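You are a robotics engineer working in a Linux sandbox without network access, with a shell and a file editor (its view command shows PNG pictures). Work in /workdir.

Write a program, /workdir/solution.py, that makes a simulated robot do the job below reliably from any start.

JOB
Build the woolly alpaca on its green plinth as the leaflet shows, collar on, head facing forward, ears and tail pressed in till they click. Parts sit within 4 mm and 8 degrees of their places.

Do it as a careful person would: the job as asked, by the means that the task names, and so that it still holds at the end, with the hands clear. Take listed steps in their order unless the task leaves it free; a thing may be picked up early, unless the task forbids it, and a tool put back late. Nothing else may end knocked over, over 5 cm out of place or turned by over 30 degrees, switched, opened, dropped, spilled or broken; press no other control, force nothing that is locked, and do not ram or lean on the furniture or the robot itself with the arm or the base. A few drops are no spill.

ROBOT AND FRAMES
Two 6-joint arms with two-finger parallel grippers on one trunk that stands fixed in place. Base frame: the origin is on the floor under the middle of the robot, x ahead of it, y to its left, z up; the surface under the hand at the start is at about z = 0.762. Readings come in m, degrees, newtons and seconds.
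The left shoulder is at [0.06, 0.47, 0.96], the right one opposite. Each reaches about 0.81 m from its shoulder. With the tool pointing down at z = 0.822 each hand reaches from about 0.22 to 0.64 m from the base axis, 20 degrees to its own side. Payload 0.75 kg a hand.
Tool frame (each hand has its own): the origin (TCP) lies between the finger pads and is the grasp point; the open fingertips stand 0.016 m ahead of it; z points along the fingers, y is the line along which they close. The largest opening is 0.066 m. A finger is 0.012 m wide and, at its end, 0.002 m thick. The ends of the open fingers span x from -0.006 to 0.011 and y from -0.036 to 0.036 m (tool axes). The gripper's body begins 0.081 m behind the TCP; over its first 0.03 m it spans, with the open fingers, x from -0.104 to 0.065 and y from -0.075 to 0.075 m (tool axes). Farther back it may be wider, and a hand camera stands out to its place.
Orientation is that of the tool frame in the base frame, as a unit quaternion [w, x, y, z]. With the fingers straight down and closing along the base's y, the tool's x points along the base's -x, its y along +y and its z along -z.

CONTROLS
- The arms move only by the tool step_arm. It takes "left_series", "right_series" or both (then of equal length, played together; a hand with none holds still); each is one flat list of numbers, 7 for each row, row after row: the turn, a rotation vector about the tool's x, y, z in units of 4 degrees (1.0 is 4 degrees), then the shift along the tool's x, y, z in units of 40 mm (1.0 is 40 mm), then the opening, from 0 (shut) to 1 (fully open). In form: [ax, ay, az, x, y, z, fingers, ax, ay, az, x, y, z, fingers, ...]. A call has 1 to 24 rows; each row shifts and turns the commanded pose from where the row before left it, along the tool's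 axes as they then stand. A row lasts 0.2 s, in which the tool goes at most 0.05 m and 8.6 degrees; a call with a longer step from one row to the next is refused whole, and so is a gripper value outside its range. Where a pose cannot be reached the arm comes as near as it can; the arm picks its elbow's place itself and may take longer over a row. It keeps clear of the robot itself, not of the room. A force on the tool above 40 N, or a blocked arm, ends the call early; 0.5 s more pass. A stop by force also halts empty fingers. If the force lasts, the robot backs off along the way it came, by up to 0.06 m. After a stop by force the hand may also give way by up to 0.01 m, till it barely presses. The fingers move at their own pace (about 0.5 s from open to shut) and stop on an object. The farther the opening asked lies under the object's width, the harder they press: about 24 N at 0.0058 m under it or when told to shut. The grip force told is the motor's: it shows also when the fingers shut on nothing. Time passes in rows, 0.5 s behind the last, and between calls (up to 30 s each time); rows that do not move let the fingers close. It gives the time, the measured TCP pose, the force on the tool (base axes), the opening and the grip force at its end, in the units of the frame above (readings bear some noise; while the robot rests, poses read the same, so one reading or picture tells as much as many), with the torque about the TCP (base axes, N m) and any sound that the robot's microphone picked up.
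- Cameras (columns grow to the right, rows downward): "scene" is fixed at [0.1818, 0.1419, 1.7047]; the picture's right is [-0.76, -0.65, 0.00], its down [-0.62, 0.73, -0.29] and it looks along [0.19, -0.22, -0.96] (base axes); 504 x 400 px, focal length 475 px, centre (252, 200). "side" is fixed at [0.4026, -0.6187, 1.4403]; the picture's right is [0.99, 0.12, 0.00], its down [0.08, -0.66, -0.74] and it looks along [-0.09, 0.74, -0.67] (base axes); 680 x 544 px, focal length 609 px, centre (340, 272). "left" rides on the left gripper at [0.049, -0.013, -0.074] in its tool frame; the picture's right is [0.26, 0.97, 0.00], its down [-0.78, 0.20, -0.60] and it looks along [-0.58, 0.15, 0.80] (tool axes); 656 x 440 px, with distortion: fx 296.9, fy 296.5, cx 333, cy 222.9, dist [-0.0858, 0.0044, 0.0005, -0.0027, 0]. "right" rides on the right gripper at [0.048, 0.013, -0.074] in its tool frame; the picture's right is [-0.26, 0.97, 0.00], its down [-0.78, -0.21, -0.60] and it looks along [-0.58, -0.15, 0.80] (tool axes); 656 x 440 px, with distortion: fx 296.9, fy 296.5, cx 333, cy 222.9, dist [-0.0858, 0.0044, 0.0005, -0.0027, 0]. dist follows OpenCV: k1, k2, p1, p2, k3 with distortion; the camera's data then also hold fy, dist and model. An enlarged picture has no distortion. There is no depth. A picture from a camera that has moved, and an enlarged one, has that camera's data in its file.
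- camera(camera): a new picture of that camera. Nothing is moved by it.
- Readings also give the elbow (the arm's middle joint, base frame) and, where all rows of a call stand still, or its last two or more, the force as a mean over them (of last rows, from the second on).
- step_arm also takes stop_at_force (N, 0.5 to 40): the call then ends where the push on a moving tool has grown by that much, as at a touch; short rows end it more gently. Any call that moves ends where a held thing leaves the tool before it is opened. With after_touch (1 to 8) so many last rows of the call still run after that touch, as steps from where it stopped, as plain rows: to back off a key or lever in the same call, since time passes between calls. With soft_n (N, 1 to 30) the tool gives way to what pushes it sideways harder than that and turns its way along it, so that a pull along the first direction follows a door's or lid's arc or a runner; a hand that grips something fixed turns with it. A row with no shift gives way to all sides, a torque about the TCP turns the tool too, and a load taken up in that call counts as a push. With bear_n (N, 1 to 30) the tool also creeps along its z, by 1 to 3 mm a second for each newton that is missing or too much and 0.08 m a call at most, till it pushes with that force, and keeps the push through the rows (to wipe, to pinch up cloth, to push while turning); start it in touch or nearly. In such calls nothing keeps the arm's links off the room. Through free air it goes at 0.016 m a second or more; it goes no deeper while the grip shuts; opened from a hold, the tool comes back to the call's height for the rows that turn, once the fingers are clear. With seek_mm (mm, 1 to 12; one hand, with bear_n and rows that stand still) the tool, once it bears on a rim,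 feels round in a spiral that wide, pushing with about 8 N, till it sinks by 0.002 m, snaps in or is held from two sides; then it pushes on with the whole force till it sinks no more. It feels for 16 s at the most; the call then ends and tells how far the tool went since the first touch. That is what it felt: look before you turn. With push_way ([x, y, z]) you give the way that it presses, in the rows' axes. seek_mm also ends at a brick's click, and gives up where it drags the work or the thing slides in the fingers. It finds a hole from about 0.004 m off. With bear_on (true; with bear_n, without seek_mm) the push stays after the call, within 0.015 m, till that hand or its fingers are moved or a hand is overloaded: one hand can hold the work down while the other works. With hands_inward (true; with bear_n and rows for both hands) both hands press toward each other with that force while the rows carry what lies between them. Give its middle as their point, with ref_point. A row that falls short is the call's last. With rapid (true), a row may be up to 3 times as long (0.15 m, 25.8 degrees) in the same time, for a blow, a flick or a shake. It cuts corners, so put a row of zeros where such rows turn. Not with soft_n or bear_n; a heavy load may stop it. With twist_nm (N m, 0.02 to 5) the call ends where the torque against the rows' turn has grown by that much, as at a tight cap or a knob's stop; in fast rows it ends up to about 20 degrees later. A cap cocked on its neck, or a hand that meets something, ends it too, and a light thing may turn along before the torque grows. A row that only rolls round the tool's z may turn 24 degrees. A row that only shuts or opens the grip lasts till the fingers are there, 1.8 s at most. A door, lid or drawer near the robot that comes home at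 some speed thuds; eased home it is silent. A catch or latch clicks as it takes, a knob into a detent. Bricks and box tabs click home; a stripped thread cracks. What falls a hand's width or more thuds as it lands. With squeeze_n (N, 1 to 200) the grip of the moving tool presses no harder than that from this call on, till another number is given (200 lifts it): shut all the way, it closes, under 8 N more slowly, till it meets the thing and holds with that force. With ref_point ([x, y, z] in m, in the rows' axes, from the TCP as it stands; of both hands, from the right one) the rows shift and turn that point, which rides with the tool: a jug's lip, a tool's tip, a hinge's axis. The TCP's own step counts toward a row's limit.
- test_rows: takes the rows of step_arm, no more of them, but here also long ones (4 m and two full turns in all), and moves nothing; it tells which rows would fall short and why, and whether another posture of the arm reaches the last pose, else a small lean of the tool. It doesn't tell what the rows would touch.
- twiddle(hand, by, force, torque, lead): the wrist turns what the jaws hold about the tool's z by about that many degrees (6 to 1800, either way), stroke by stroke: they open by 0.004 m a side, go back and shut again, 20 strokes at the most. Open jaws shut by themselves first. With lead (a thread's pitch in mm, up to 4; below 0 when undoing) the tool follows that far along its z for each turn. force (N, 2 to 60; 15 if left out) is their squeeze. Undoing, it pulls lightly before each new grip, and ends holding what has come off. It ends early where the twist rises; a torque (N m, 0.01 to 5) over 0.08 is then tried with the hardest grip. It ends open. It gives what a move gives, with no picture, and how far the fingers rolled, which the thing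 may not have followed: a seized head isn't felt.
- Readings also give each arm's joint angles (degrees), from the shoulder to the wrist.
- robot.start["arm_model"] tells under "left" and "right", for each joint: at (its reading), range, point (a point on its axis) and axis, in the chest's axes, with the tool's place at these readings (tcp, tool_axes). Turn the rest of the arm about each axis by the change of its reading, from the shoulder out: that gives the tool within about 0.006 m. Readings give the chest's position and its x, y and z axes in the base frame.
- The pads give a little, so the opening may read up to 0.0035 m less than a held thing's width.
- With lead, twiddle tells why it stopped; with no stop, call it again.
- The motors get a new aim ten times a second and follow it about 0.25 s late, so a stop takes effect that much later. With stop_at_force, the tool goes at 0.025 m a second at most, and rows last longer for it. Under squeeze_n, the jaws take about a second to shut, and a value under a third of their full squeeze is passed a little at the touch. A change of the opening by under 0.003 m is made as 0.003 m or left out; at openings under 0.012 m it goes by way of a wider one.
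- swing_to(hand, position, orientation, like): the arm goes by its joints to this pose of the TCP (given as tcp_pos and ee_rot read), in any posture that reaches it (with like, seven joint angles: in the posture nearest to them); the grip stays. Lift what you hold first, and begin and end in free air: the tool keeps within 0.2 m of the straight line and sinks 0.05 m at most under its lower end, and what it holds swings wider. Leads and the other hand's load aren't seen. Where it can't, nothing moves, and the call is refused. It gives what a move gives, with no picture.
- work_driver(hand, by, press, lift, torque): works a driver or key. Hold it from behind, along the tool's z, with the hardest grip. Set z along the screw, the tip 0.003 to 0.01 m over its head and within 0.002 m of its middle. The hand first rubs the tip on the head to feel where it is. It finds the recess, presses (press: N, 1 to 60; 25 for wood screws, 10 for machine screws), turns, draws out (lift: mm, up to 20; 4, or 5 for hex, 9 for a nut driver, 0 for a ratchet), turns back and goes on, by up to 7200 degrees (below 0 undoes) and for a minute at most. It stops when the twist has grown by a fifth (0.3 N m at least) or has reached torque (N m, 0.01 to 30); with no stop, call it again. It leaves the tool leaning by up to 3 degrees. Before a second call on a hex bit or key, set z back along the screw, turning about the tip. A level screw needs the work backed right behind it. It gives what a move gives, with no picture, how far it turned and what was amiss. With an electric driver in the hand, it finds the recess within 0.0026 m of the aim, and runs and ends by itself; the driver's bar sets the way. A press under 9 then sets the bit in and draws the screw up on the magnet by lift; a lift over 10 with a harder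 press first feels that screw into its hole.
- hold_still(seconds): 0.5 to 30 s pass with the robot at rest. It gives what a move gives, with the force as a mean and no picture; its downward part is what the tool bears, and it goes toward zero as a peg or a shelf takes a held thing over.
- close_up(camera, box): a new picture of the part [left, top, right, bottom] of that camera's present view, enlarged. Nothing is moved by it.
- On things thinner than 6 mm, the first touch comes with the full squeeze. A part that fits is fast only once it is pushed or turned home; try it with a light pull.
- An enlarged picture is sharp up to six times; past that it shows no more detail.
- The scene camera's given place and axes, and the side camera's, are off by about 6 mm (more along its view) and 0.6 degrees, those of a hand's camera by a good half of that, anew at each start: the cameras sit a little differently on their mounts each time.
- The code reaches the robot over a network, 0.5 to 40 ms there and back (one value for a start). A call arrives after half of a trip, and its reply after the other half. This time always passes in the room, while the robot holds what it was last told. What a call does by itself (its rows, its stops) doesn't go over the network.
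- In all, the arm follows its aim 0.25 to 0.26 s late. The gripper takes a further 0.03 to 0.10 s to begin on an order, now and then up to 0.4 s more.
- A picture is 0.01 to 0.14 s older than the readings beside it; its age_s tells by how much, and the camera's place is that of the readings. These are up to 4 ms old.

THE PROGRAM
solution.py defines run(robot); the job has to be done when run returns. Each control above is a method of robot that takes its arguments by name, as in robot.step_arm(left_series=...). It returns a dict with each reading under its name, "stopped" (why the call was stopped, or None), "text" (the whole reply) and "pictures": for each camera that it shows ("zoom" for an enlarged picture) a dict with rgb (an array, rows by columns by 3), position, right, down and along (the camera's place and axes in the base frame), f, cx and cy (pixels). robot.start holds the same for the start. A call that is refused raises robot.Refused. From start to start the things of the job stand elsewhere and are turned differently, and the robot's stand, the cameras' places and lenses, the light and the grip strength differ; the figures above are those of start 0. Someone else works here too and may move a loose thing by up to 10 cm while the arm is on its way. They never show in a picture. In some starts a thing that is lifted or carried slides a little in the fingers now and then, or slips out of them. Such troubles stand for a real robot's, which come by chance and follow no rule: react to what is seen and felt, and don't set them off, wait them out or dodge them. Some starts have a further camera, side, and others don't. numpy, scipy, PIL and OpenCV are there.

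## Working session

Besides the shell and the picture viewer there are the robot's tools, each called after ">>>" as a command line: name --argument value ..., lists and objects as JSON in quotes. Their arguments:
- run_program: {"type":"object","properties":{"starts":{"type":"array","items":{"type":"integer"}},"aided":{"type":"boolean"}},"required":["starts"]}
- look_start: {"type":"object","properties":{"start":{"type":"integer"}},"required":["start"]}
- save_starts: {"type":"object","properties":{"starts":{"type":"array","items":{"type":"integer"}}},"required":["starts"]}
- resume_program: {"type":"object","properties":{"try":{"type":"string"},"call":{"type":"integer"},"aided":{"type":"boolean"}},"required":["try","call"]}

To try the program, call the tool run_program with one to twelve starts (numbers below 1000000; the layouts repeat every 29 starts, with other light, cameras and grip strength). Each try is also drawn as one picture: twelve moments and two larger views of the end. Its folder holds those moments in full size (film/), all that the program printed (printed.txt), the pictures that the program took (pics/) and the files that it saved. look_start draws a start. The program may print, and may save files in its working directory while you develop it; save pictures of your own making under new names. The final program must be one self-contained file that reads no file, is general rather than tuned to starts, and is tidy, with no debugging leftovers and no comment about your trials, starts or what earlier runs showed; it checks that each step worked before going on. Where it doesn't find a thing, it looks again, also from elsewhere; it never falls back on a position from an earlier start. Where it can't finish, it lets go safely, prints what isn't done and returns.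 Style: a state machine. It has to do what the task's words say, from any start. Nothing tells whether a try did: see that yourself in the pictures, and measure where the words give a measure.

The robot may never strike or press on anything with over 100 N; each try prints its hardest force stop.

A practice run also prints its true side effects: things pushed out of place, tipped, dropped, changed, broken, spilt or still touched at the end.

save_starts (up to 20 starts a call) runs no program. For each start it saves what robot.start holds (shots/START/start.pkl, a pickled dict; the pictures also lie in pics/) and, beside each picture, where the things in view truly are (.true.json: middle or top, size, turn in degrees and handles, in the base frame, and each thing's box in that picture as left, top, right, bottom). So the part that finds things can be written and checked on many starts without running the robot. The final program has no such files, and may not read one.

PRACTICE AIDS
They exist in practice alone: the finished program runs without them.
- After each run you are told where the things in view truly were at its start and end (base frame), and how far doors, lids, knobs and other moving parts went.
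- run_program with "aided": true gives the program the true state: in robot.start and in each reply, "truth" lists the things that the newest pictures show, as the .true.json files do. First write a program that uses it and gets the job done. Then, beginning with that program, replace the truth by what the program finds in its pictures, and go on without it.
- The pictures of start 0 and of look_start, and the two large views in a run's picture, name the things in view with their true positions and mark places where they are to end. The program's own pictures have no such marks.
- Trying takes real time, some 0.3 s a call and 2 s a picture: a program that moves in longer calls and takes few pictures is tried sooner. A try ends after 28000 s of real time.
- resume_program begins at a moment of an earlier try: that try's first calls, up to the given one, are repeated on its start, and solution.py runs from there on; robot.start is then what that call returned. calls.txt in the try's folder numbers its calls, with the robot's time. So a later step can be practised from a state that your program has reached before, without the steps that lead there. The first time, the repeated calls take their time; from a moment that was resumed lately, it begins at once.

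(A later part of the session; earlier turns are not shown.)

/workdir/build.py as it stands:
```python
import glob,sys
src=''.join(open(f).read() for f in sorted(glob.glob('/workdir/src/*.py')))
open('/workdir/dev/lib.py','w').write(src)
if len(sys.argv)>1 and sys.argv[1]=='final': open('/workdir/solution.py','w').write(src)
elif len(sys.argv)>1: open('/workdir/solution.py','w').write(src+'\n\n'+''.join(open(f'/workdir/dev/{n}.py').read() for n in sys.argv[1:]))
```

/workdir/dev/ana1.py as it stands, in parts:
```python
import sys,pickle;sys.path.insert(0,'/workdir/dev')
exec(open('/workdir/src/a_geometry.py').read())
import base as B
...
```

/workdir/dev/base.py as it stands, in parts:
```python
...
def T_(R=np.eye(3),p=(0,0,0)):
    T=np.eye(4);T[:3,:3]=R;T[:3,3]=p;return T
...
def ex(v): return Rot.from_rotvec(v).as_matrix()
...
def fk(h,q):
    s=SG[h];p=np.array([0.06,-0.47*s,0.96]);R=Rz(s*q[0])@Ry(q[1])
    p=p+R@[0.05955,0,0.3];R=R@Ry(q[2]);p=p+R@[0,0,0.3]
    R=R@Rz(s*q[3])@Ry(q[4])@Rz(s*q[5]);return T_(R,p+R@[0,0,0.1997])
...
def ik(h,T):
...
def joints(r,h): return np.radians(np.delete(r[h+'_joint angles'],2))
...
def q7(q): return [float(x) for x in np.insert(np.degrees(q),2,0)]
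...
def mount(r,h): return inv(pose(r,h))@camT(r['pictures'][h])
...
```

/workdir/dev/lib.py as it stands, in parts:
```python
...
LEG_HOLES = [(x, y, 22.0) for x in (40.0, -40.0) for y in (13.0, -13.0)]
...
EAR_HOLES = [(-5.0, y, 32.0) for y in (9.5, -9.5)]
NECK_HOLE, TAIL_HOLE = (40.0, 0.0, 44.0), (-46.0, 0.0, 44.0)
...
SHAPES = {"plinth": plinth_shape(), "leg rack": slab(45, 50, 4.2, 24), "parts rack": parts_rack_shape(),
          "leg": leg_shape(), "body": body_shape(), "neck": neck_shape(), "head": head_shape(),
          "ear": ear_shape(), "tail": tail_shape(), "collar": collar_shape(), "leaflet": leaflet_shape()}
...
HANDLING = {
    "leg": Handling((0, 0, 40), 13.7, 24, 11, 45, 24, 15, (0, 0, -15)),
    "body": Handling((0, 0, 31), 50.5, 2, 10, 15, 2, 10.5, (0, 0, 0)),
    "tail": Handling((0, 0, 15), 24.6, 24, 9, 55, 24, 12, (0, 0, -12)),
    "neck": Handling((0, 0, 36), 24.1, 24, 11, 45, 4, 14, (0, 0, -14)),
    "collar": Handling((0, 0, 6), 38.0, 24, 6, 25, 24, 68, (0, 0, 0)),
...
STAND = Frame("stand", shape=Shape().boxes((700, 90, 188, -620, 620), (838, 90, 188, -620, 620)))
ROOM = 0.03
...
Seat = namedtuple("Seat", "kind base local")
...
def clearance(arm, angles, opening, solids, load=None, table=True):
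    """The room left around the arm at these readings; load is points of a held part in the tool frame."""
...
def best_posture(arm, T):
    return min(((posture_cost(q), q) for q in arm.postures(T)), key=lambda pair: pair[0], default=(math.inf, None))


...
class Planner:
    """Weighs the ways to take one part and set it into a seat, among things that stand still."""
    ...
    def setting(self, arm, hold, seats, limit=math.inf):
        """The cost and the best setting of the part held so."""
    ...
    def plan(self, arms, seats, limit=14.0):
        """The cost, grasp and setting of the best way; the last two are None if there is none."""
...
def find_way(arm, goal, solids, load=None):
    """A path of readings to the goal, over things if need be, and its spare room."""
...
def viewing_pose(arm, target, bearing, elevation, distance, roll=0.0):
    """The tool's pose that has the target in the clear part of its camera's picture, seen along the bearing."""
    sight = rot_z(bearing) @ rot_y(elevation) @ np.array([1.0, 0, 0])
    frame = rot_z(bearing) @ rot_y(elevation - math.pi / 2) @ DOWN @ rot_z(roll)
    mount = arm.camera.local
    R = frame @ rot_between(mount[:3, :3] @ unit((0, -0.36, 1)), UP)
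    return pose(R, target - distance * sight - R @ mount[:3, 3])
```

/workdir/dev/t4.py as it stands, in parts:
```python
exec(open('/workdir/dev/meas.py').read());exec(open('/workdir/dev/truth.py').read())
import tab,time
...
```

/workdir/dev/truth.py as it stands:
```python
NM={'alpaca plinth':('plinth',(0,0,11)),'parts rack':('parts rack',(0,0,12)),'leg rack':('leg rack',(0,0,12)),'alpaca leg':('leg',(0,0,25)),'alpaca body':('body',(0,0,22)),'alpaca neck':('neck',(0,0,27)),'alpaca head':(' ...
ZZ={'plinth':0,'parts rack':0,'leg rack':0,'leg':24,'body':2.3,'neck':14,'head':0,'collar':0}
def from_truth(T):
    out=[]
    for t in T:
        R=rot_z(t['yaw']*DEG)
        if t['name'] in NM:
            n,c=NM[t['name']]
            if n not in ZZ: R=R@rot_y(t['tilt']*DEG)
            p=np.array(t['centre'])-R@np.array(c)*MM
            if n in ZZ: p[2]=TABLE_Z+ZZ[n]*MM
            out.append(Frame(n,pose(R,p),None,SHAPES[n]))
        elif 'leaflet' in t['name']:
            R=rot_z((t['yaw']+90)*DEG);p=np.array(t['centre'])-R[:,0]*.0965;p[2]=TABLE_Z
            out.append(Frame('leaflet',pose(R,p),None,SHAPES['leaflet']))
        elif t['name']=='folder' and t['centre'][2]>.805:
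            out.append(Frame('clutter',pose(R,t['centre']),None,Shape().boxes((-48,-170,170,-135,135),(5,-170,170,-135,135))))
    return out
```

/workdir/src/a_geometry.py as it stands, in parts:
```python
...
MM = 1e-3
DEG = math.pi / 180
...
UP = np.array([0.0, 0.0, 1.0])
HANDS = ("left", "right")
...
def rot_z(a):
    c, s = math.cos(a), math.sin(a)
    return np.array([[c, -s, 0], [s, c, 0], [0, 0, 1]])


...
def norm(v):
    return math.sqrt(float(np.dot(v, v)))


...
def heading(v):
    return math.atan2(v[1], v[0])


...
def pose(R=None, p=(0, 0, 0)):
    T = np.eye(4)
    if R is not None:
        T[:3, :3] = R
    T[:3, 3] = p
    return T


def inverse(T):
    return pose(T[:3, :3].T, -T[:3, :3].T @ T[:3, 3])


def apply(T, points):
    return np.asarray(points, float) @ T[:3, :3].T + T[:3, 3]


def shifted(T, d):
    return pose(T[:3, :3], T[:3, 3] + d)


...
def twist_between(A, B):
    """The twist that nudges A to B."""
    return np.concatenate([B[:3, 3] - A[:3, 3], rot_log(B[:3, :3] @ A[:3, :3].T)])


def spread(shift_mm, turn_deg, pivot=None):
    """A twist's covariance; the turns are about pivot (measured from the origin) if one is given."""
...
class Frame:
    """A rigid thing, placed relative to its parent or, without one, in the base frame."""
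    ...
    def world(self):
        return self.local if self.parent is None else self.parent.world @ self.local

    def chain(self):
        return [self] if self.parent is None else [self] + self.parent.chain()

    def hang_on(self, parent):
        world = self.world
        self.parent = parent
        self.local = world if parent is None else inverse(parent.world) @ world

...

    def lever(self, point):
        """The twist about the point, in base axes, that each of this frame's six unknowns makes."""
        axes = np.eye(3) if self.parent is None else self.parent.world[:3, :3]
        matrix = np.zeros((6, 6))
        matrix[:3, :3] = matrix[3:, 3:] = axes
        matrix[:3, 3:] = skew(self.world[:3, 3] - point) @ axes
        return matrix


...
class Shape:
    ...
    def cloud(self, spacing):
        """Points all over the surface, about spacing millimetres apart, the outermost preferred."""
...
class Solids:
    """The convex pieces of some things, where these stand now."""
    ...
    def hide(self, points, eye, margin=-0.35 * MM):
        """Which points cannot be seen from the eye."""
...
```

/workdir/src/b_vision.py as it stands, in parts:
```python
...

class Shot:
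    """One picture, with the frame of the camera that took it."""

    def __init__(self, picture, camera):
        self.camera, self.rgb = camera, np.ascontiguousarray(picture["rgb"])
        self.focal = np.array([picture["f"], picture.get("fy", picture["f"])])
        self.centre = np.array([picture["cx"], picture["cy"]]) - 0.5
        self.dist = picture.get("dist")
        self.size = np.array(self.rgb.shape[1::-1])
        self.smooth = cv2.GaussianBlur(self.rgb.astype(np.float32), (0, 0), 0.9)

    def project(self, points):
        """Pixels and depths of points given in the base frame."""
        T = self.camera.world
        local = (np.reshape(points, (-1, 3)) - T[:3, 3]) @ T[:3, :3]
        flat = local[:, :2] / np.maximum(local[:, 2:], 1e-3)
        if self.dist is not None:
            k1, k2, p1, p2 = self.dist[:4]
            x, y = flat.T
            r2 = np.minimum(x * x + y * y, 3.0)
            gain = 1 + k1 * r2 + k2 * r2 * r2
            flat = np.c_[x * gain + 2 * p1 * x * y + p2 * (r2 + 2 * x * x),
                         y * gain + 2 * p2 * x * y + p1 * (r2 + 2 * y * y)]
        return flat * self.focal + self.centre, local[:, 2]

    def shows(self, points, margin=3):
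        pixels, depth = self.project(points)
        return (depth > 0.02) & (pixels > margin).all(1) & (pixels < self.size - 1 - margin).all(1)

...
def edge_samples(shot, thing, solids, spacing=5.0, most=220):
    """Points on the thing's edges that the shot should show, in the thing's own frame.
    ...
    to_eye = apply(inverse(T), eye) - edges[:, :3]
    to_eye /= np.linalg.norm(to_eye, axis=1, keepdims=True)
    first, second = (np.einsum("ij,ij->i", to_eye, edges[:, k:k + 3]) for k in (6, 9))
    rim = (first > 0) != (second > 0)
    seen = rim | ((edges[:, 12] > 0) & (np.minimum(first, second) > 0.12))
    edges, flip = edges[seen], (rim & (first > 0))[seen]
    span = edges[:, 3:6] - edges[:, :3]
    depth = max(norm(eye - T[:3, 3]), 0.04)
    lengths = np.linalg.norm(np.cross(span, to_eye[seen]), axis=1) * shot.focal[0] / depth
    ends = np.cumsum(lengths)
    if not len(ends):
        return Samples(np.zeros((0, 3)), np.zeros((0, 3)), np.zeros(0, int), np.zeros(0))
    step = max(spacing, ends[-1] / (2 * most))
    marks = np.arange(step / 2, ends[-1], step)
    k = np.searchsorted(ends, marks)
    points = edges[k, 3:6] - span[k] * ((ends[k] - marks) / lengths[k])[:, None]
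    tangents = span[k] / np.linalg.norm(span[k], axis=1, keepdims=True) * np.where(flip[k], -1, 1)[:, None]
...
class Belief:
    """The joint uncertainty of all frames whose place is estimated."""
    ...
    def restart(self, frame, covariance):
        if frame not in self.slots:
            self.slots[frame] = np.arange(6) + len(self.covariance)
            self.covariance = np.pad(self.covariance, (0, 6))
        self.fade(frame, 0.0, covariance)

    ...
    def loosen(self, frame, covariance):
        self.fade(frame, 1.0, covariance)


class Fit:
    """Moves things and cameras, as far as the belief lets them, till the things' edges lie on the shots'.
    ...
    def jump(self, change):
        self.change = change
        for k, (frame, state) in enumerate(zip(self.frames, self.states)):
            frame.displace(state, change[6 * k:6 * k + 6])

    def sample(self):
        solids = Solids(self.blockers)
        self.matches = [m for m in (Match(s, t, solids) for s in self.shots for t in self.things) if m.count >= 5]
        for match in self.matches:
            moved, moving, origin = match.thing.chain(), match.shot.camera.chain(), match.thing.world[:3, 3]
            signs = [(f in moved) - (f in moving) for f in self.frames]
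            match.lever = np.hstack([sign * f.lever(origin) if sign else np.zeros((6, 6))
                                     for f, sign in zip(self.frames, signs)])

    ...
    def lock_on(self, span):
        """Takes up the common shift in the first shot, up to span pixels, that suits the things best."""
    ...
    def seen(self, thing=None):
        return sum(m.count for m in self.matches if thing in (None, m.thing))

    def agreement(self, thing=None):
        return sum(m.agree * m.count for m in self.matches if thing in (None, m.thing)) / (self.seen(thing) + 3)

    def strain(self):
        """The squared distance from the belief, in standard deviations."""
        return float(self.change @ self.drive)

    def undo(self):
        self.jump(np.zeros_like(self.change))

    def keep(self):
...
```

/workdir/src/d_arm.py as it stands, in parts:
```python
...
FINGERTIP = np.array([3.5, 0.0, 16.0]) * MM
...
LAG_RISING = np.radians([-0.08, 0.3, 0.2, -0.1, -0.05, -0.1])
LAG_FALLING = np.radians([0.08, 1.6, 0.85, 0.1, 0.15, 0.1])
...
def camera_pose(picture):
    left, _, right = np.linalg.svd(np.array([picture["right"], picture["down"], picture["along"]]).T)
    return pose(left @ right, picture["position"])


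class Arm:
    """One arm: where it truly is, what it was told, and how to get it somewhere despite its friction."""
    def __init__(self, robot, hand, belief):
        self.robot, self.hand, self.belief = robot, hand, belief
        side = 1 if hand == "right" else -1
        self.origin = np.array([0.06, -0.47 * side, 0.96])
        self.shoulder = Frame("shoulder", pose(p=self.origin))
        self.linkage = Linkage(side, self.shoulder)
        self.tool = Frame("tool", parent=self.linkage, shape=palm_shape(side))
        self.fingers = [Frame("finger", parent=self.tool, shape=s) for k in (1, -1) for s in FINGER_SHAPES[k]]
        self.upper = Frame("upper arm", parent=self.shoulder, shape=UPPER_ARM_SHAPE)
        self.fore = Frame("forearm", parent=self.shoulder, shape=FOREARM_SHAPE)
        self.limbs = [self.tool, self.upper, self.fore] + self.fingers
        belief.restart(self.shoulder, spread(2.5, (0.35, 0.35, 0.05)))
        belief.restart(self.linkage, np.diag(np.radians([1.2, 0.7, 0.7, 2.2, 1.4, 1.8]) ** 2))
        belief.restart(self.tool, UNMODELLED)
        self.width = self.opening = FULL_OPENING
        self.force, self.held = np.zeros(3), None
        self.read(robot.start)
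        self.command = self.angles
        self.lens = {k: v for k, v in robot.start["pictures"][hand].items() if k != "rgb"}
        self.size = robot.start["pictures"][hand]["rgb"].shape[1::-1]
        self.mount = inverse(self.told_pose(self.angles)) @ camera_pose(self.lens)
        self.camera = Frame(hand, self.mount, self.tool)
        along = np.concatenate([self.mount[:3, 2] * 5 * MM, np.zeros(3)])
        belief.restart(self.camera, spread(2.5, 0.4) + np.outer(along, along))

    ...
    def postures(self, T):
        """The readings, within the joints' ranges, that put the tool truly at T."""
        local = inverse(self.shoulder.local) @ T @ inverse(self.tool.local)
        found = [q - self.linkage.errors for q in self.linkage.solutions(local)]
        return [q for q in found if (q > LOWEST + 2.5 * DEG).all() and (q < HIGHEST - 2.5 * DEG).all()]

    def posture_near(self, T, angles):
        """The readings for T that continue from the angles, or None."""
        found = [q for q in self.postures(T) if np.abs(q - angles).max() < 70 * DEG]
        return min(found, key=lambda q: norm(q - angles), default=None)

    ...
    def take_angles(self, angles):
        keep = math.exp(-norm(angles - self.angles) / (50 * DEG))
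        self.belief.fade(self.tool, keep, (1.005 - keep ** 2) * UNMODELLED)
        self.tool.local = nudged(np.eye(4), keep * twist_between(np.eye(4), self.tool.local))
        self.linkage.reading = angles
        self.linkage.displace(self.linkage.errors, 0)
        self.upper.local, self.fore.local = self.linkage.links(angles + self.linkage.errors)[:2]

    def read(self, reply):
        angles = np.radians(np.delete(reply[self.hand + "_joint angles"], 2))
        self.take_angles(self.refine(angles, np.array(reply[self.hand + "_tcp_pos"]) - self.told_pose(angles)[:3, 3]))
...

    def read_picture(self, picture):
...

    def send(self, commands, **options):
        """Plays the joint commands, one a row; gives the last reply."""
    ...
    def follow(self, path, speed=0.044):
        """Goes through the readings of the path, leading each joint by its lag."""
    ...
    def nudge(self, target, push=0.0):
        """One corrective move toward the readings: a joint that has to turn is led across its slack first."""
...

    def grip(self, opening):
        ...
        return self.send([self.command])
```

```bash
cd /workdir; cat >> src/d_arm.py <<'EOF'

    def miss(self, goal, point):
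        """How far the point (tool frame) is from where it would be with the tool at the goal."""
        return apply(goal, point) - apply(self.tool.world, point)

    def settle(self, goal, point, tolerance, stride=0.1, tries=10):
        """Brings the point (tool frame) to its place, sinking by at most stride a move; tells if it got there."""
        for attempt in range(tries + 1):
            miss = self.miss(goal, point)
            askew = norm(twist_between(self.tool.world, goal)[3:])
            if norm(miss[:2]) < tolerance and abs(miss[2]) < 1.5 * tolerance and askew < 1.2 * DEG:
                return True
            target = self.posture_near(shifted(goal, max(-miss[2] - stride, 0) * UP), self.angles)
            if attempt == tries or target is None or self.nudge(target)["stopped"]:
                return False

    def line(self, shift, speed=0.03):
        """Carries the tool straight by the shift, as far as the arm reaches."""
        path, T = [self.angles], self.tool.world
        for share in np.linspace(0, 1, 2 + int(norm(shift) / 0.02))[1:]:
            angles = self.posture_near(shifted(T, share * shift), path[-1])
            if angles is None:
                break
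            path.append(angles)
        return self.follow(path[1:] or path, speed)
EOF
cat > src/g_senses.py <<'EOF'


# ----------------------------------------------------------------------------------------------
# The workplace: what stands where, how to look at it, and how to get about in it
# ----------------------------------------------------------------------------------------------

PARKED = np.radians([-11.7, -40.7, 120.0, 0.0, 100.2, -11.7])
FOUND = 0.5


def middle(thing):
    return apply(thing.world, np.mean([piece.centre for piece in thing.shape.pieces], axis=0))


def zoom_box(lens, size, camera, points, most):
    """The part of a camera's picture that holds the points, enlarged at most so many times."""
    pixels, depth = project(lens, camera.world, points)
    size = np.array(size, float)
    pixels = np.clip(pixels[depth > 0.02], 0, size) if (depth > 0.02).any() else np.array([(0, 0), size])
    low, high = pixels.min(0), pixels.max(0)
    half = size / 2 * np.clip(((high - low) / size).max(), 1 / most, 0.999)
    centre = np.clip((low + high) / 2, half + 0.01, size - half - 0.01)
    return [float(v) for v in (*(centre - half), *(centre + half))]


def ball(centre, radius):
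    return centre + radius * np.vstack([np.eye(3), -np.eye(3)])


class Workplace:
    """The things on the table and the two arms, as far as the pictures have shown them."""

    def __init__(self, robot):
        self.robot, self.belief = robot, Belief()
        self.arms = [Arm(robot, hand, self.belief) for hand in HANDS]
        picture = robot.start["pictures"]["scene"]
        self.lens, self.size = {k: v for k, v in picture.items() if k != "rgb"}, picture["rgb"].shape[1::-1]
        self.overhead = Frame("scene", camera_pose(picture))
        self.belief.restart(self.overhead, spread(8, 0.7))
        self.things, self.random = [], np.random.default_rng(0)

    def named(self, name):
        return [t for t in self.things if t.name == name]

    def other(self, arm):
        return self.arms[arm is self.arms[0]]

    def blockers(self):
        return self.things + [limb for arm in self.arms for limb in arm.limbs]

    def obstacles(self, arm):
        return Solids([t for t in self.things if t is not arm.held] + self.other(arm).limbs + [STAND])

    def snap(self, arm, points, most=4.0):
        """A picture of the points from the arm's camera."""
        box = zoom_box(arm.lens, arm.size, arm.camera, points, most)
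        picture = self.robot.close_up(camera=arm.hand, box=box)["pictures"]["zoom"]
        arm.read_picture(picture)
        return Shot(picture, arm.camera)

    def snap_overhead(self, points, most=4.0):
        box = zoom_box(self.lens, self.size, self.overhead, points, most)
        return Shot(self.robot.close_up(camera="scene", box=box)["pictures"]["zoom"], self.overhead)

    def retry_fit(self, shots, thing, tries):
        """Fits one thing afresh from guesses all over its uncertainty, and leaves it at the best."""
        fit = Fit(self.belief, shots, [thing], self.blockers(), [thing])
        best = -1.0, fit.change
        for k in range(tries):
            fit.jump(self.random.multivariate_normal(np.zeros(6), fit.prior * (k > 0), method="eigh"))
            if k % 2 == 0:
                fit.lock_on(40)
            score = fit.run(5).agreement() - 0.004 * fit.strain()
            best = max(best, (score, fit.change), key=lambda pair: pair[0])
            if score > 0.8:
                break
        fit.jump(best[1])

    def study(self, shots, targets=()):
        """Corrects the belief by the shots. Gives, for each thing in view, how well it matched."""
        blockers, scores = self.blockers(), {}
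        things = [t for t in self.things if len(t.shape.edges)
                  and any(s.shows(apply(t.world, t.shape.cloud(20))).any() for s in shots)]
        for _ in range(3):
            if not things:
                break
            fit = Fit(self.belief, shots, things, blockers).run()
            scores.update({t: fit.agreement(t) for t in things if fit.seen(t) >= 12})
            if any(t in things and scores.get(t, 1) < 0.68 for t in targets):
                fit.undo()
                for target in targets:
                    if target in things and scores.get(target, 1) < 0.68:
                        self.retry_fit(shots, target, 8)
                fit.resume().run(2.0)
                scores.update({t: fit.agreement(t) for t in things if fit.seen(t) >= 12})
            wrong = [t for t in things if scores.get(t, 1) < FOUND - 0.08]
            if not wrong:
                fit.keep()
                break
            fit.undo()
            things = [t for t in things if t not in wrong]
        return scores

    def travel(self, arm, goal):
        """Takes the arm through free air to the readings; tells whether it got there."""
        load = None if arm.held is None else apply(arm.held.local, arm.held.shape.cloud(8))
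        path, room = find_way(arm, goal, self.obstacles(arm), load)
        if room < -0.012:
            return False
        return not arm.follow(path)["stopped"]

    def park(self):
        for arm in sorted(self.arms, key=lambda a: -a.tool.world[2, 3]):
            if norm(arm.angles - PARKED) > 8 * DEG:
                self.travel(arm, PARKED)

    def calibrate(self, arm):
        """Looks at the kit from several postures, which shows how the arm and its camera truly sit."""
        kit = [t for t in self.things if t.name in ("plinth", "body", "leg rack", "parts rack", "head")]
        centre = np.mean([middle(t) for t in kit], axis=0)
        bearing = heading(centre - arm.origin)
        for swing, elevation, roll, distance in ((0, 62, 0, 0.34), (12, 72, 65, 0.30), (-25, 42, 20, 0.29),
                                                 (10, 50, -30, 0.27), (-10, 76, -85, 0.29), (0, 70, -10, 0.26)):
            T = viewing_pose(arm, centre, bearing + swing * DEG, elevation * DEG, distance, roll * DEG)
            angles = min(arm.postures(T), key=lambda q: abs(q[3]), default=None)
            if angles is None or clearance(arm, angles, arm.width, self.obstacles(arm)) < ROOM - MM:
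                continue
            self.travel(arm, angles)
            picture = self.robot.camera(camera=arm.hand)["pictures"][arm.hand]
            arm.read_picture(picture)
            shots = [Shot(picture, arm.camera)]
            fit = Fit(self.belief, shots, [t for t in self.things if t.name in SHAPES], self.blockers())
            fit.sample()
            doubt = np.mean([fit.doubt(match) for match in fit.matches] or [0])
            if doubt > 3 and fit.lock_on(min(3 * doubt, 50)).run(6).agreement() > FOUND:
                fit.keep()
            else:
                fit.undo()
                self.study(shots)
EOF
python3 - <<'EOF'
s=open('/workdir/src/b_vision.py').read()
a=s.index('    def project(self, points):');b=s.index('    def shows(')
s=s[:a]+'''    def project(self, points):
        return project(self.lens, self.camera.world, points)

'''+s[b:]
s=s.replace('''class Shot:''','''def project(lens, T, points):
    """Pixels and depths of points (base frame) for a camera at T."""
    local = (np.reshape(points, (-1, 3)) - T[:3, 3]) @ T[:3, :3]
    flat = local[:, :2] / np.maximum(local[:, 2:], 1e-3)
    if "dist" in lens:
        k1, k2, p1, p2 = lens["dist"][:4]
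        x, y = flat.T
        r2 = np.minimum(x * x + y * y, 3.0)
        gain = 1 + k1 * r2 + k2 * r2 * r2
        flat = np.c_[x * gain + 2 * p1 * x * y + p2 * (r2 + 2 * x * x),
                     y * gain + 2 * p2 * x * y + p1 * (r2 + 2 * y * y)]
    return flat * (lens["f"], lens.get("fy", lens["f"])) + (lens["cx"] - 0.5, lens["cy"] - 0.5), local[:, 2]


class Shot:''')
s=s.replace('''        self.focal = np.array([picture["f"], picture.get("fy", picture["f"])])
        self.centre = np.array([picture["cx"], picture["cy"]]) - 0.5
        self.dist = picture.get("dist")
''','''        self.lens, self.focal = {k: v for k, v in picture.items() if k != "rgb"}, picture["f"]
''').replace('focal[0]','focal')
s=s.replace('''    def sample(self):''','''    def resume(self):
        """Goes on from wherever the frames have been put meanwhile."""
        self.change = np.concatenate([f.change_from(state) for f, state in zip(self.frames, self.states)])
        return self

    def sample(self):''')
open('/workdir/src/b_vision.py','w').write(s)
s=open('/workdir/src/a_geometry.py').read()
s=s.replace('''    def lever(self, point):''','''    def change_from(self, state):
        return twist_between(state, self.local)

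    def lever(self, point):''')
open('/workdir/src/a_geometry.py','w').write(s)
s=open('/workdir/src/d_arm.py').read()
s=s.replace('''    def lever(self, point):''','''    def change_from(self, state):
        return self.errors - state

    def lever(self, point):''')
open('/workdir/src/d_arm.py','w').write(s)
EOF
cat > dev/tools.py <<'EOF'
import pickle,time,os,copyreg,json
np.set_printoptions(precision=2,suppress=True,linewidth=200)
U=np.repeat([MM,DEG],3)
exec(open('/workdir/dev/truth.py').read())
USUAL={'stopped','text','clock','pictures','truth','taken','chest position','chest axes'}
class Log:
    def __init__(s,robot): s.r=robot;s.start=robot.start;s.Refused=robot.Refused;s.n=0;s.L=[];s.f=open('trace.txt','w');s.clock=0;s.truth={}
    def __getattr__(s,n):
        def f(**k):
            r=getattr(s.r,n)(**k);s.n+=1;s.clock=r.get('clock',s.clock)
            for p in r.get('pictures',{}).values(): p['call']=s.n
            s.L.append((n,k,{a:b for a,b in r.items() if a not in('pictures','text')}))
            odd={a:b for a,b in r.items() if a not in USUAL and not a.startswith(('left','right'))}
            if odd or r.get('stopped'): note('REPLY',odd,r.get('stopped'))
            for t in r.get('truth',[]): s.truth[t['name'],tuple(t['centre'])]=t
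            return r
        return f
LOG=None
def note(*a):
    print('[%d %.0fs]'%(LOG.n,LOG.clock),*[('%.2f'%x if isinstance(x,float) else x) for x in a],file=LOG.f,flush=True)
def draw(shot,things,blockers):
    im=shot.rgb[:,:,::-1].copy();S=Solids(blockers)
    for t in things:
        if not len(t.shape.edges): continue
        s=edge_samples(shot,t,S,6,300)
        if not len(s.points): continue
        for a,c in zip(shot.project(apply(t.world,s.points))[0],s.cues): cv2.circle(im,tuple(int(x*16) for x in a),12,[(255,255,0),(255,0,255),(0,255,255)][c],-1,cv2.LINE_AA,4)
    return im
def snapshot(w,shots,targets):
    frames=list(dict.fromkeys([f for t in w.blockers()+list(w.belief.slots) for f in t.chain()]));ix={f:i for i,f in enumerate(frames)}
    return dict(frames=[(f.name,ix.get(f.parent),f.local,getattr(f,'reading',None),getattr(f,'errors',None),w.belief.slots.get(f)) for f in frames],cov=w.belief.covariance.astype(np.float64).copy(),
      shots=[(s.lens,ix[s.camera]) for s in shots],targets=[ix[t] for t in targets],things=[ix[t] for t in w.things],limbs=[[ix[l] for l in a.limbs] for a in w.arms])
_study=Workplace.study
def study(self,shots,targets=()):
    os.makedirs('ov',exist_ok=True);pickle.dump(snapshot(self,shots,targets),open('ov/%03d.pkl'%shots[0].lens['call'],'wb'))
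    before={t:t.world for t in targets};t0=time.process_time();sc=_study(self,shots,targets)
    note('study',[s.lens['call'] for s in shots],' '.join('%s%s=%.2f'%('*'*(t in targets),t.name,v) for t,v in sc.items() if t in targets or v<.65),*[twist_between(before[t],t.world)/U for t in targets],'%.2fs'%(time.process_time()-t0))
    for s in shots: cv2.imwrite('ov/%03d.jpg'%s.lens['call'],draw(s,self.things,self.blockers()),[1,90])
    return sc
Workplace.study=study
_settle=Arm.settle
def settle(self,goal,point,tolerance,*a,**k):
    n=LOG.n;m=self.miss(goal,point);r=_settle(self,goal,point,tolerance,*a,**k);note('settle',r,LOG.n-n,m/MM,'->',self.miss(goal,point)/MM,twist_between(self.tool.world,goal)[3:]/DEG);return r
Arm.settle=settle
_travel=Workplace.travel
def travel(self,arm,goal):
    t=time.process_time();r=_travel(self,arm,goal);note('travel',arm.hand,r,np.degrees(goal).round(),'err',np.degrees(arm.angles-goal).round(1),'%.1fs'%(time.process_time()-t));return r
Workplace.travel=travel
def truth_survey(self):
    self.park();LOG.truth={}
    shots=[self.snap_overhead(np.array([(x+a,y+b,.77) for a in(-.1,.1) for b in(-.11,.11)]),3.5) for x in (.31,.51) for y in (0,-.2,.2)]
    self.things=from_truth(list(LOG.truth.values()))
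    for t in self.things:
        if t.name!='clutter': self.belief.restart(t,spread((1.5,1.5,.1),(.1,.1,1.5)) if t.name not in('leg','ear','tail') else spread((1.5,1.5,.5),(1,1,1)) if t.name=='leg' else spread((2,2,1),4))
    big=[t for t in self.things if t.name in ZZ];Fit(self.belief,shots,big,self.things).lock_on(50).run(4).keep()
    for t in self.things:
        if t.name in('ear','tail'):
            c=apply(t.world,(0,0,.01 if t.name=='ear' else .008));best=[]
            for k in range(12):
                R=rot_z(k*math.pi/6)@t.world[:3,:3];T=pose(R,c-R@(0,0,.01 if t.name=='ear' else .008));self.belief.restart(t,spread((2,2,1),(5,5,12)));old=t.local;t.local=T
                f=Fit(self.belief,shots,[t],self.things,[t]).run(4);best.append((f.agreement(),t.local));t.local=old
            t.local=max(best,key=lambda x:x[0])[1];self.belief.restart(t,spread((2,2,1),(4,4,6)))
    self.study(shots)
def wrap_run(go):
    def run(robot):
        global LOG
        LOG=Log(robot);t=time.time()
        try: go(LOG)
        finally: pickle.dump(LOG.L,open('log.pkl','wb'));note('wall',time.time()-t,'cpu',time.process_time())
    return run
EOF
cat > dev/exp1.py <<'EOF'
def seats_on(kind,base,holes): return [Seat(kind,base,pose(p=np.array(h)*MM)) for h in holes]
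def choose_post(w,arm,keys,points):
    eye=w.other(arm);focus=points.mean(0);bearing=heading(focus-eye.origin);saved=arm.angles;S=[]
    for q in keys: arm.take_angles(q);S.append(Solids(w.things+arm.limbs+[STAND]))
    own=arm.camera.world[:3,3];arm.take_angles(saved);best=(math.inf,PARKED)
    for sw in (0,20,-20,40,-40,60,-60):
      for el in (15,28,42):
        for d in (.22,.28):
            T=viewing_pose(eye,focus,bearing+sw*DEG,el*DEG,d);c,q=best_posture(eye,T)
            if c>6: continue
            C=(T@eye.camera.local)[:3,3];c=.3*c+3*S[-1].hide(points,C).mean()+abs(math.cos(heading(focus-C)-heading(focus-own)))+(d-.22)*5+abs(el-28)/60+.3*norm(q-eye.angles)
            if c<best[0] and min(clearance(eye,q,eye.width,s) for s in S)>.025: best=c,q
    note('post',best[0]);return best[1]
def place(w,part,seats):
    H=HANDLING[part.name];things=w.things+[STAND];c,g,st=Planner(part,things).plan(w.arms,seats)
    if g is None: note('no plan',part.name);return None
    arm=g.arm;eye=w.other(arm);note('=====',part.name,arm.hand,c,'tilt',math.copysign(math.acos(-g.hold[2,2])/DEG,-g.hold[2,0]),'open',g.opening/MM)
    seat=lambda: st.seat.base.world@st.seat.local@pose(rot_z(st.turn))
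    mouth=apply(seat(),np.array(H.entry)*MM+UP*H.travel*MM)
    keys=ball(mouth+UP*.008,.005) if part.name!='body' else np.array([apply(l.world,(0,0,.068)) for l in w.named('leg')])
    post=choose_post(w,arm,[g.hover,g.angles,st.angles,st.hover],keys);w.travel(eye,post)
    arm.opening=g.opening;w.travel(arm,g.hover);grip=np.array(H.grip)*MM
    w.belief.loosen(part,spread((1,1,.2),(.3,.3,1.5)));w.study([w.snap(arm,ball(apply(part.world,grip),.06))],[part])
    goal=part.world@g.hold
    arm.settle(shifted(goal,UP*.012),FINGERTIP,2*MM,.015);w.study([w.snap(arm,ball(apply(part.world,grip),.04))],[part])
    goal=part.world@g.hold;arm.settle(goal,FINGERTIP,1*MM,.007)
    arm.grip(0);note('width',arm.width/MM);arm.grip(0);note('width',arm.width/MM)
    part.hang_on(arm.tool);arm.held=part;c=apply(part.local,grip);part.local=shifted(part.local,(0,-c[1],0));w.belief.restart(part,spread((1.5,.4,1.5),(2,4,2),part.local[:3,:3]@grip))
    pts=lambda: np.vstack([ball(apply(part.world,p),.012) for p in part.shape.cloud(20)])
    T=arm.tool.world
    for k in (1,2,3): arm.settle(shifted(T,UP*.006*k),FINGERTIP,2*MM,tries=1);note('lift',twist_between(T,arm.tool.world)/U,arm.force)
    arm.line(UP*.03);w.study([w.snap(arm,pts())],[part]);note('width',arm.width/MM)
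    c,s2=Planner(part,things).setting(arm,inverse(part.local),[st.seat]);note('replan',c,s2 and s2.turn-st.turn);st=s2 or st
    w.travel(arm,st.hover);entry=lambda: apply(part.local,np.array(H.entry)*MM)
    aim=lambda h: seat()@pose(p=(0,0,h*MM))@inverse(part.local);where=lambda: twist_between(np.eye(4),inverse(seat())@part.world@pose(p=np.array(H.entry)*MM))/U-[*H.entry,0,0,0]
    def look():
        P=np.vstack([pts(),ball(apply(seat(),np.array(H.entry)*MM+UP*H.travel*MM),.03)]);w.study([w.snap(arm,P),w.snap(eye,P,6)],[part]);note('where',where())
    w.belief.loosen(part,spread((1,.1,1),(.5,2,.5),part.local[:3,:3]@grip));look()
    arm.settle(aim(H.travel+5),entry(),1*MM,.012);look();arm.settle(aim(H.travel+2),entry(),.6*MM)
    stall=0;h=where()[2];press=part.name in('ear','tail')
    for k in range(40):
        stride=2.5 if h>H.travel-4 or press else 4 if h<20 else 10
        r=arm.nudge(arm.posture_near(aim(max(h-stride,-2)),arm.angles));n=where();note('sink',n,'F',arm.force,'lag',np.degrees(arm.angles-arm.command))
        stall=stall+1 if h-n[2]<.25*stride else 0;h=n[2]
        if r['stopped'] or stall>=(9 if press else 4) or (h<.5 and not press) or 'click' in r['text']: break
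    w.belief.loosen(part,spread((1,.3,1),3,part.local[:3,:3]@grip));w.belief.loosen(w.named('plinth')[0],spread((1,1,.01),(.01,.01,.5)));look()
    if press: arm.send([arm.angles-(LAG_RISING+LAG_FALLING)/2])
    arm.grip(st.opening);arm.held=None;part.hang_on(st.seat.base);part.local=st.seat.local@pose(rot_z(st.turn));w.belief.restart(part,spread((.5,.5,3),2))
    arm.line(UP*.015,.015);arm.follow([st.hover],.03);arm.line(UP*.02)
    w.study([w.snap(arm,pts()),w.snap(eye,pts(),6)],[part]);note('RESULT',part.name,where());return st.seat
def go(robot):
    w=Workplace(robot);truth_survey(w)
    for arm in w.arms: w.calibrate(arm);w.travel(arm,PARKED);note('cal',np.degrees(arm.linkage.errors),twist_between(arm.mount,arm.camera.local)/U)
    pl=w.named('plinth')[0];S=seats_on('leg',pl,LEG_HOLES);S.sort(key=lambda x:-norm((pl.world@x.local)[:3,3]-w.arms[0].origin))
    for seat,leg in zip(S,sorted(w.named('leg'),key=lambda t:norm(t.world[:3,3]-w.arms[0].origin))): place(w,leg,[seat])
    body,head=w.named('body')[0],w.named('head')[0]
    if not place(w,body,seats_on('body',pl,[(0,0,77)])): return
    place(w,w.named('tail')[0],seats_on('tail',body,[TAIL_HOLE]))
    if not place(w,w.named('neck')[0],seats_on('neck',body,[NECK_HOLE])): return
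    place(w,w.named('collar')[0],seats_on('collar',body,[NECK_HOLE]))
    if not place(w,head,seats_on('head',body,[(40,0,100)])): return
    S=seats_on('ear',head,EAR_HOLES);S.sort(key=lambda x:-norm((head.world@x.local)[:3,3]-w.arms[1].origin))
    for seat,ear in zip(S,w.named('ear')): place(w,ear,[seat])
    w.park()
run=wrap_run(go)
EOF
cat > dev/fake.py <<'EOF'
# offline stand-in for the robot: ideal arms, blank pictures; only catches coding errors
import sys,pickle,os,numpy as np;sys.path+=['/workdir','/workdir/dev'];import base as B,tab
class Fake:
    class Refused(Exception): pass
    def __init__(s,n):
        os.chdir('/workdir');s.start=pickle.load(open(f'shots/{n}/start.pkl','rb'));s.truth=tab.things(n)[0];s.q={h:B.joints(s.start,h) for h in B.SG};s.w={h:.066 for h in B.SG};s.M={h:B.mount(s.start,h) for h in B.SG};s.t=0
        os.makedirs('/tmp/fake',exist_ok=True);os.chdir('/tmp/fake')
    def step_arm(s,**k):
        for h in B.SG:
            T=B.fk(h,s.q[h])
            for r in np.reshape(k.get(h+'_series',[]),(-1,7)):
                assert np.linalg.norm(r[:3])*4<8.6 and np.linalg.norm(r[3:6])*.04<.05,r
                T=T@B.T_(B.ex(np.radians(r[:3]*4)),r[3:6]*.04);s.q[h]=min(B.ik(h,T) or [s.q[h]],key=lambda q:np.abs(q-s.q[h]).sum());s.w[h]=max(r[6]*.066,.012);s.t+=.2
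        s.t+=.5;r={'stopped':None,'text':'','clock':s.t}
        for h in B.SG: r.update({h+'_joint angles':B.q7(s.q[h]),h+'_tcp_pos':B.fk(h,s.q[h])[:3,3],h+'_gripper_width':s.w[h],h+'_ft_force':[0,0,0]})
        return r
    def camera(s,camera):
        p=dict(s.start['pictures'][camera]);p['rgb']=p['rgb']*0+100
        if camera in B.SG: C=B.fk(camera,s.q[camera])@s.M[camera];p.update(position=C[:3,3],right=C[:3,0],down=C[:3,1],along=C[:3,2])
        return {'pictures':{camera:p},'truth':s.truth}
    def close_up(s,camera,box):
        p=s.camera(camera)['pictures'][camera];H,W=p['rgb'].shape[:2];assert box[0]>=0 and box[1]>=0 and box[2]<=W and box[3]<=H
        z=W/(box[2]-box[0]);p.pop('dist',0);p.pop('fy',0);p.update(f=p['f']*z,cx=(p['cx']-box[0])*z,cy=(p['cy']-box[1])*z);return {'pictures':{'zoom':p},'truth':s.truth}
if __name__=='__main__':
    import runpy;runpy.run_path('/workdir/solution.py')['run'](Fake(int(sys.argv[1])))
EOF
python3 build.py tools exp1; timeout 500 python3 dev/fake.py 4; grep -E "=====|RESULT|travel.*False|wall|post" /tmp/fake/trace.txt
```

```text
[34 45s] ===== leg left 0.41 tilt 30.00 open 35.70
[34 45s] post 1.27
[73 78s] RESULT leg [0. 0. 0. 0. 0. 0.]
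[73 78s] ===== leg right 0.43 tilt 37.50 open 35.70
[73 78s] post 1.64
[115 109s] RESULT leg [0. 0. 0. 0. 0. 0.]
[115 109s] ===== leg left 0.44 tilt 30.00 open 35.70
[115 109s] post 1.31
[155 147s] RESULT leg [0. 0. 0. 0. 0. 0.]
[155 147s] ===== leg left 0.35 tilt 60.00 open 35.70
[155 147s] post 0.59
[201 175s] RESULT leg [0. 0. 0. 0. 0. 0.]
[201 175s] ===== body left 0.09 tilt 15.00 open 66.00
[201 175s] post 1.36
[238 202s] RESULT body [0. 0. 0. 0. 0. 0.]
[238 202s] ===== tail right 0.51 tilt 67.50 open 46.60
[238 202s] post 0.86
[289 245s] RESULT tail [0. 0. 0. 0. 0. 0.]
[289 245s] ===== neck right 0.40 tilt 37.50 open 46.10
[289 245s] post 0.86
[328 277s] RESULT neck [0. 0. 0. 0. 0. 0.]
[328 277s] ===== collar right 1.45 tilt 30.00 open 60.00
[328 277s] post 0.82
[381 313s] RESULT collar [0. 0. 0. 0. 0. 0.]
[381 313s] ===== head left 0.62 tilt 7.50 open 56.00
[381 313s] post 1.79
[434 357s] RESULT head [0. 0. 0. 0. 0. 0.]
[434 357s] ===== ear left 2.48 tilt 90.00 open 34.40
[434 357s] post 0.55
[484 396s] RESULT ear [0. 0. 0. 0. 0. 0.]
[484 396s] ===== ear right 2.12 tilt 90.00 open 34.40
[484 396s] post 0.79
[532 431s] RESULT ear [0. 0. 0. 0. 0. 0.]
[534 438s] wall 20.72 cpu 31.57
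```

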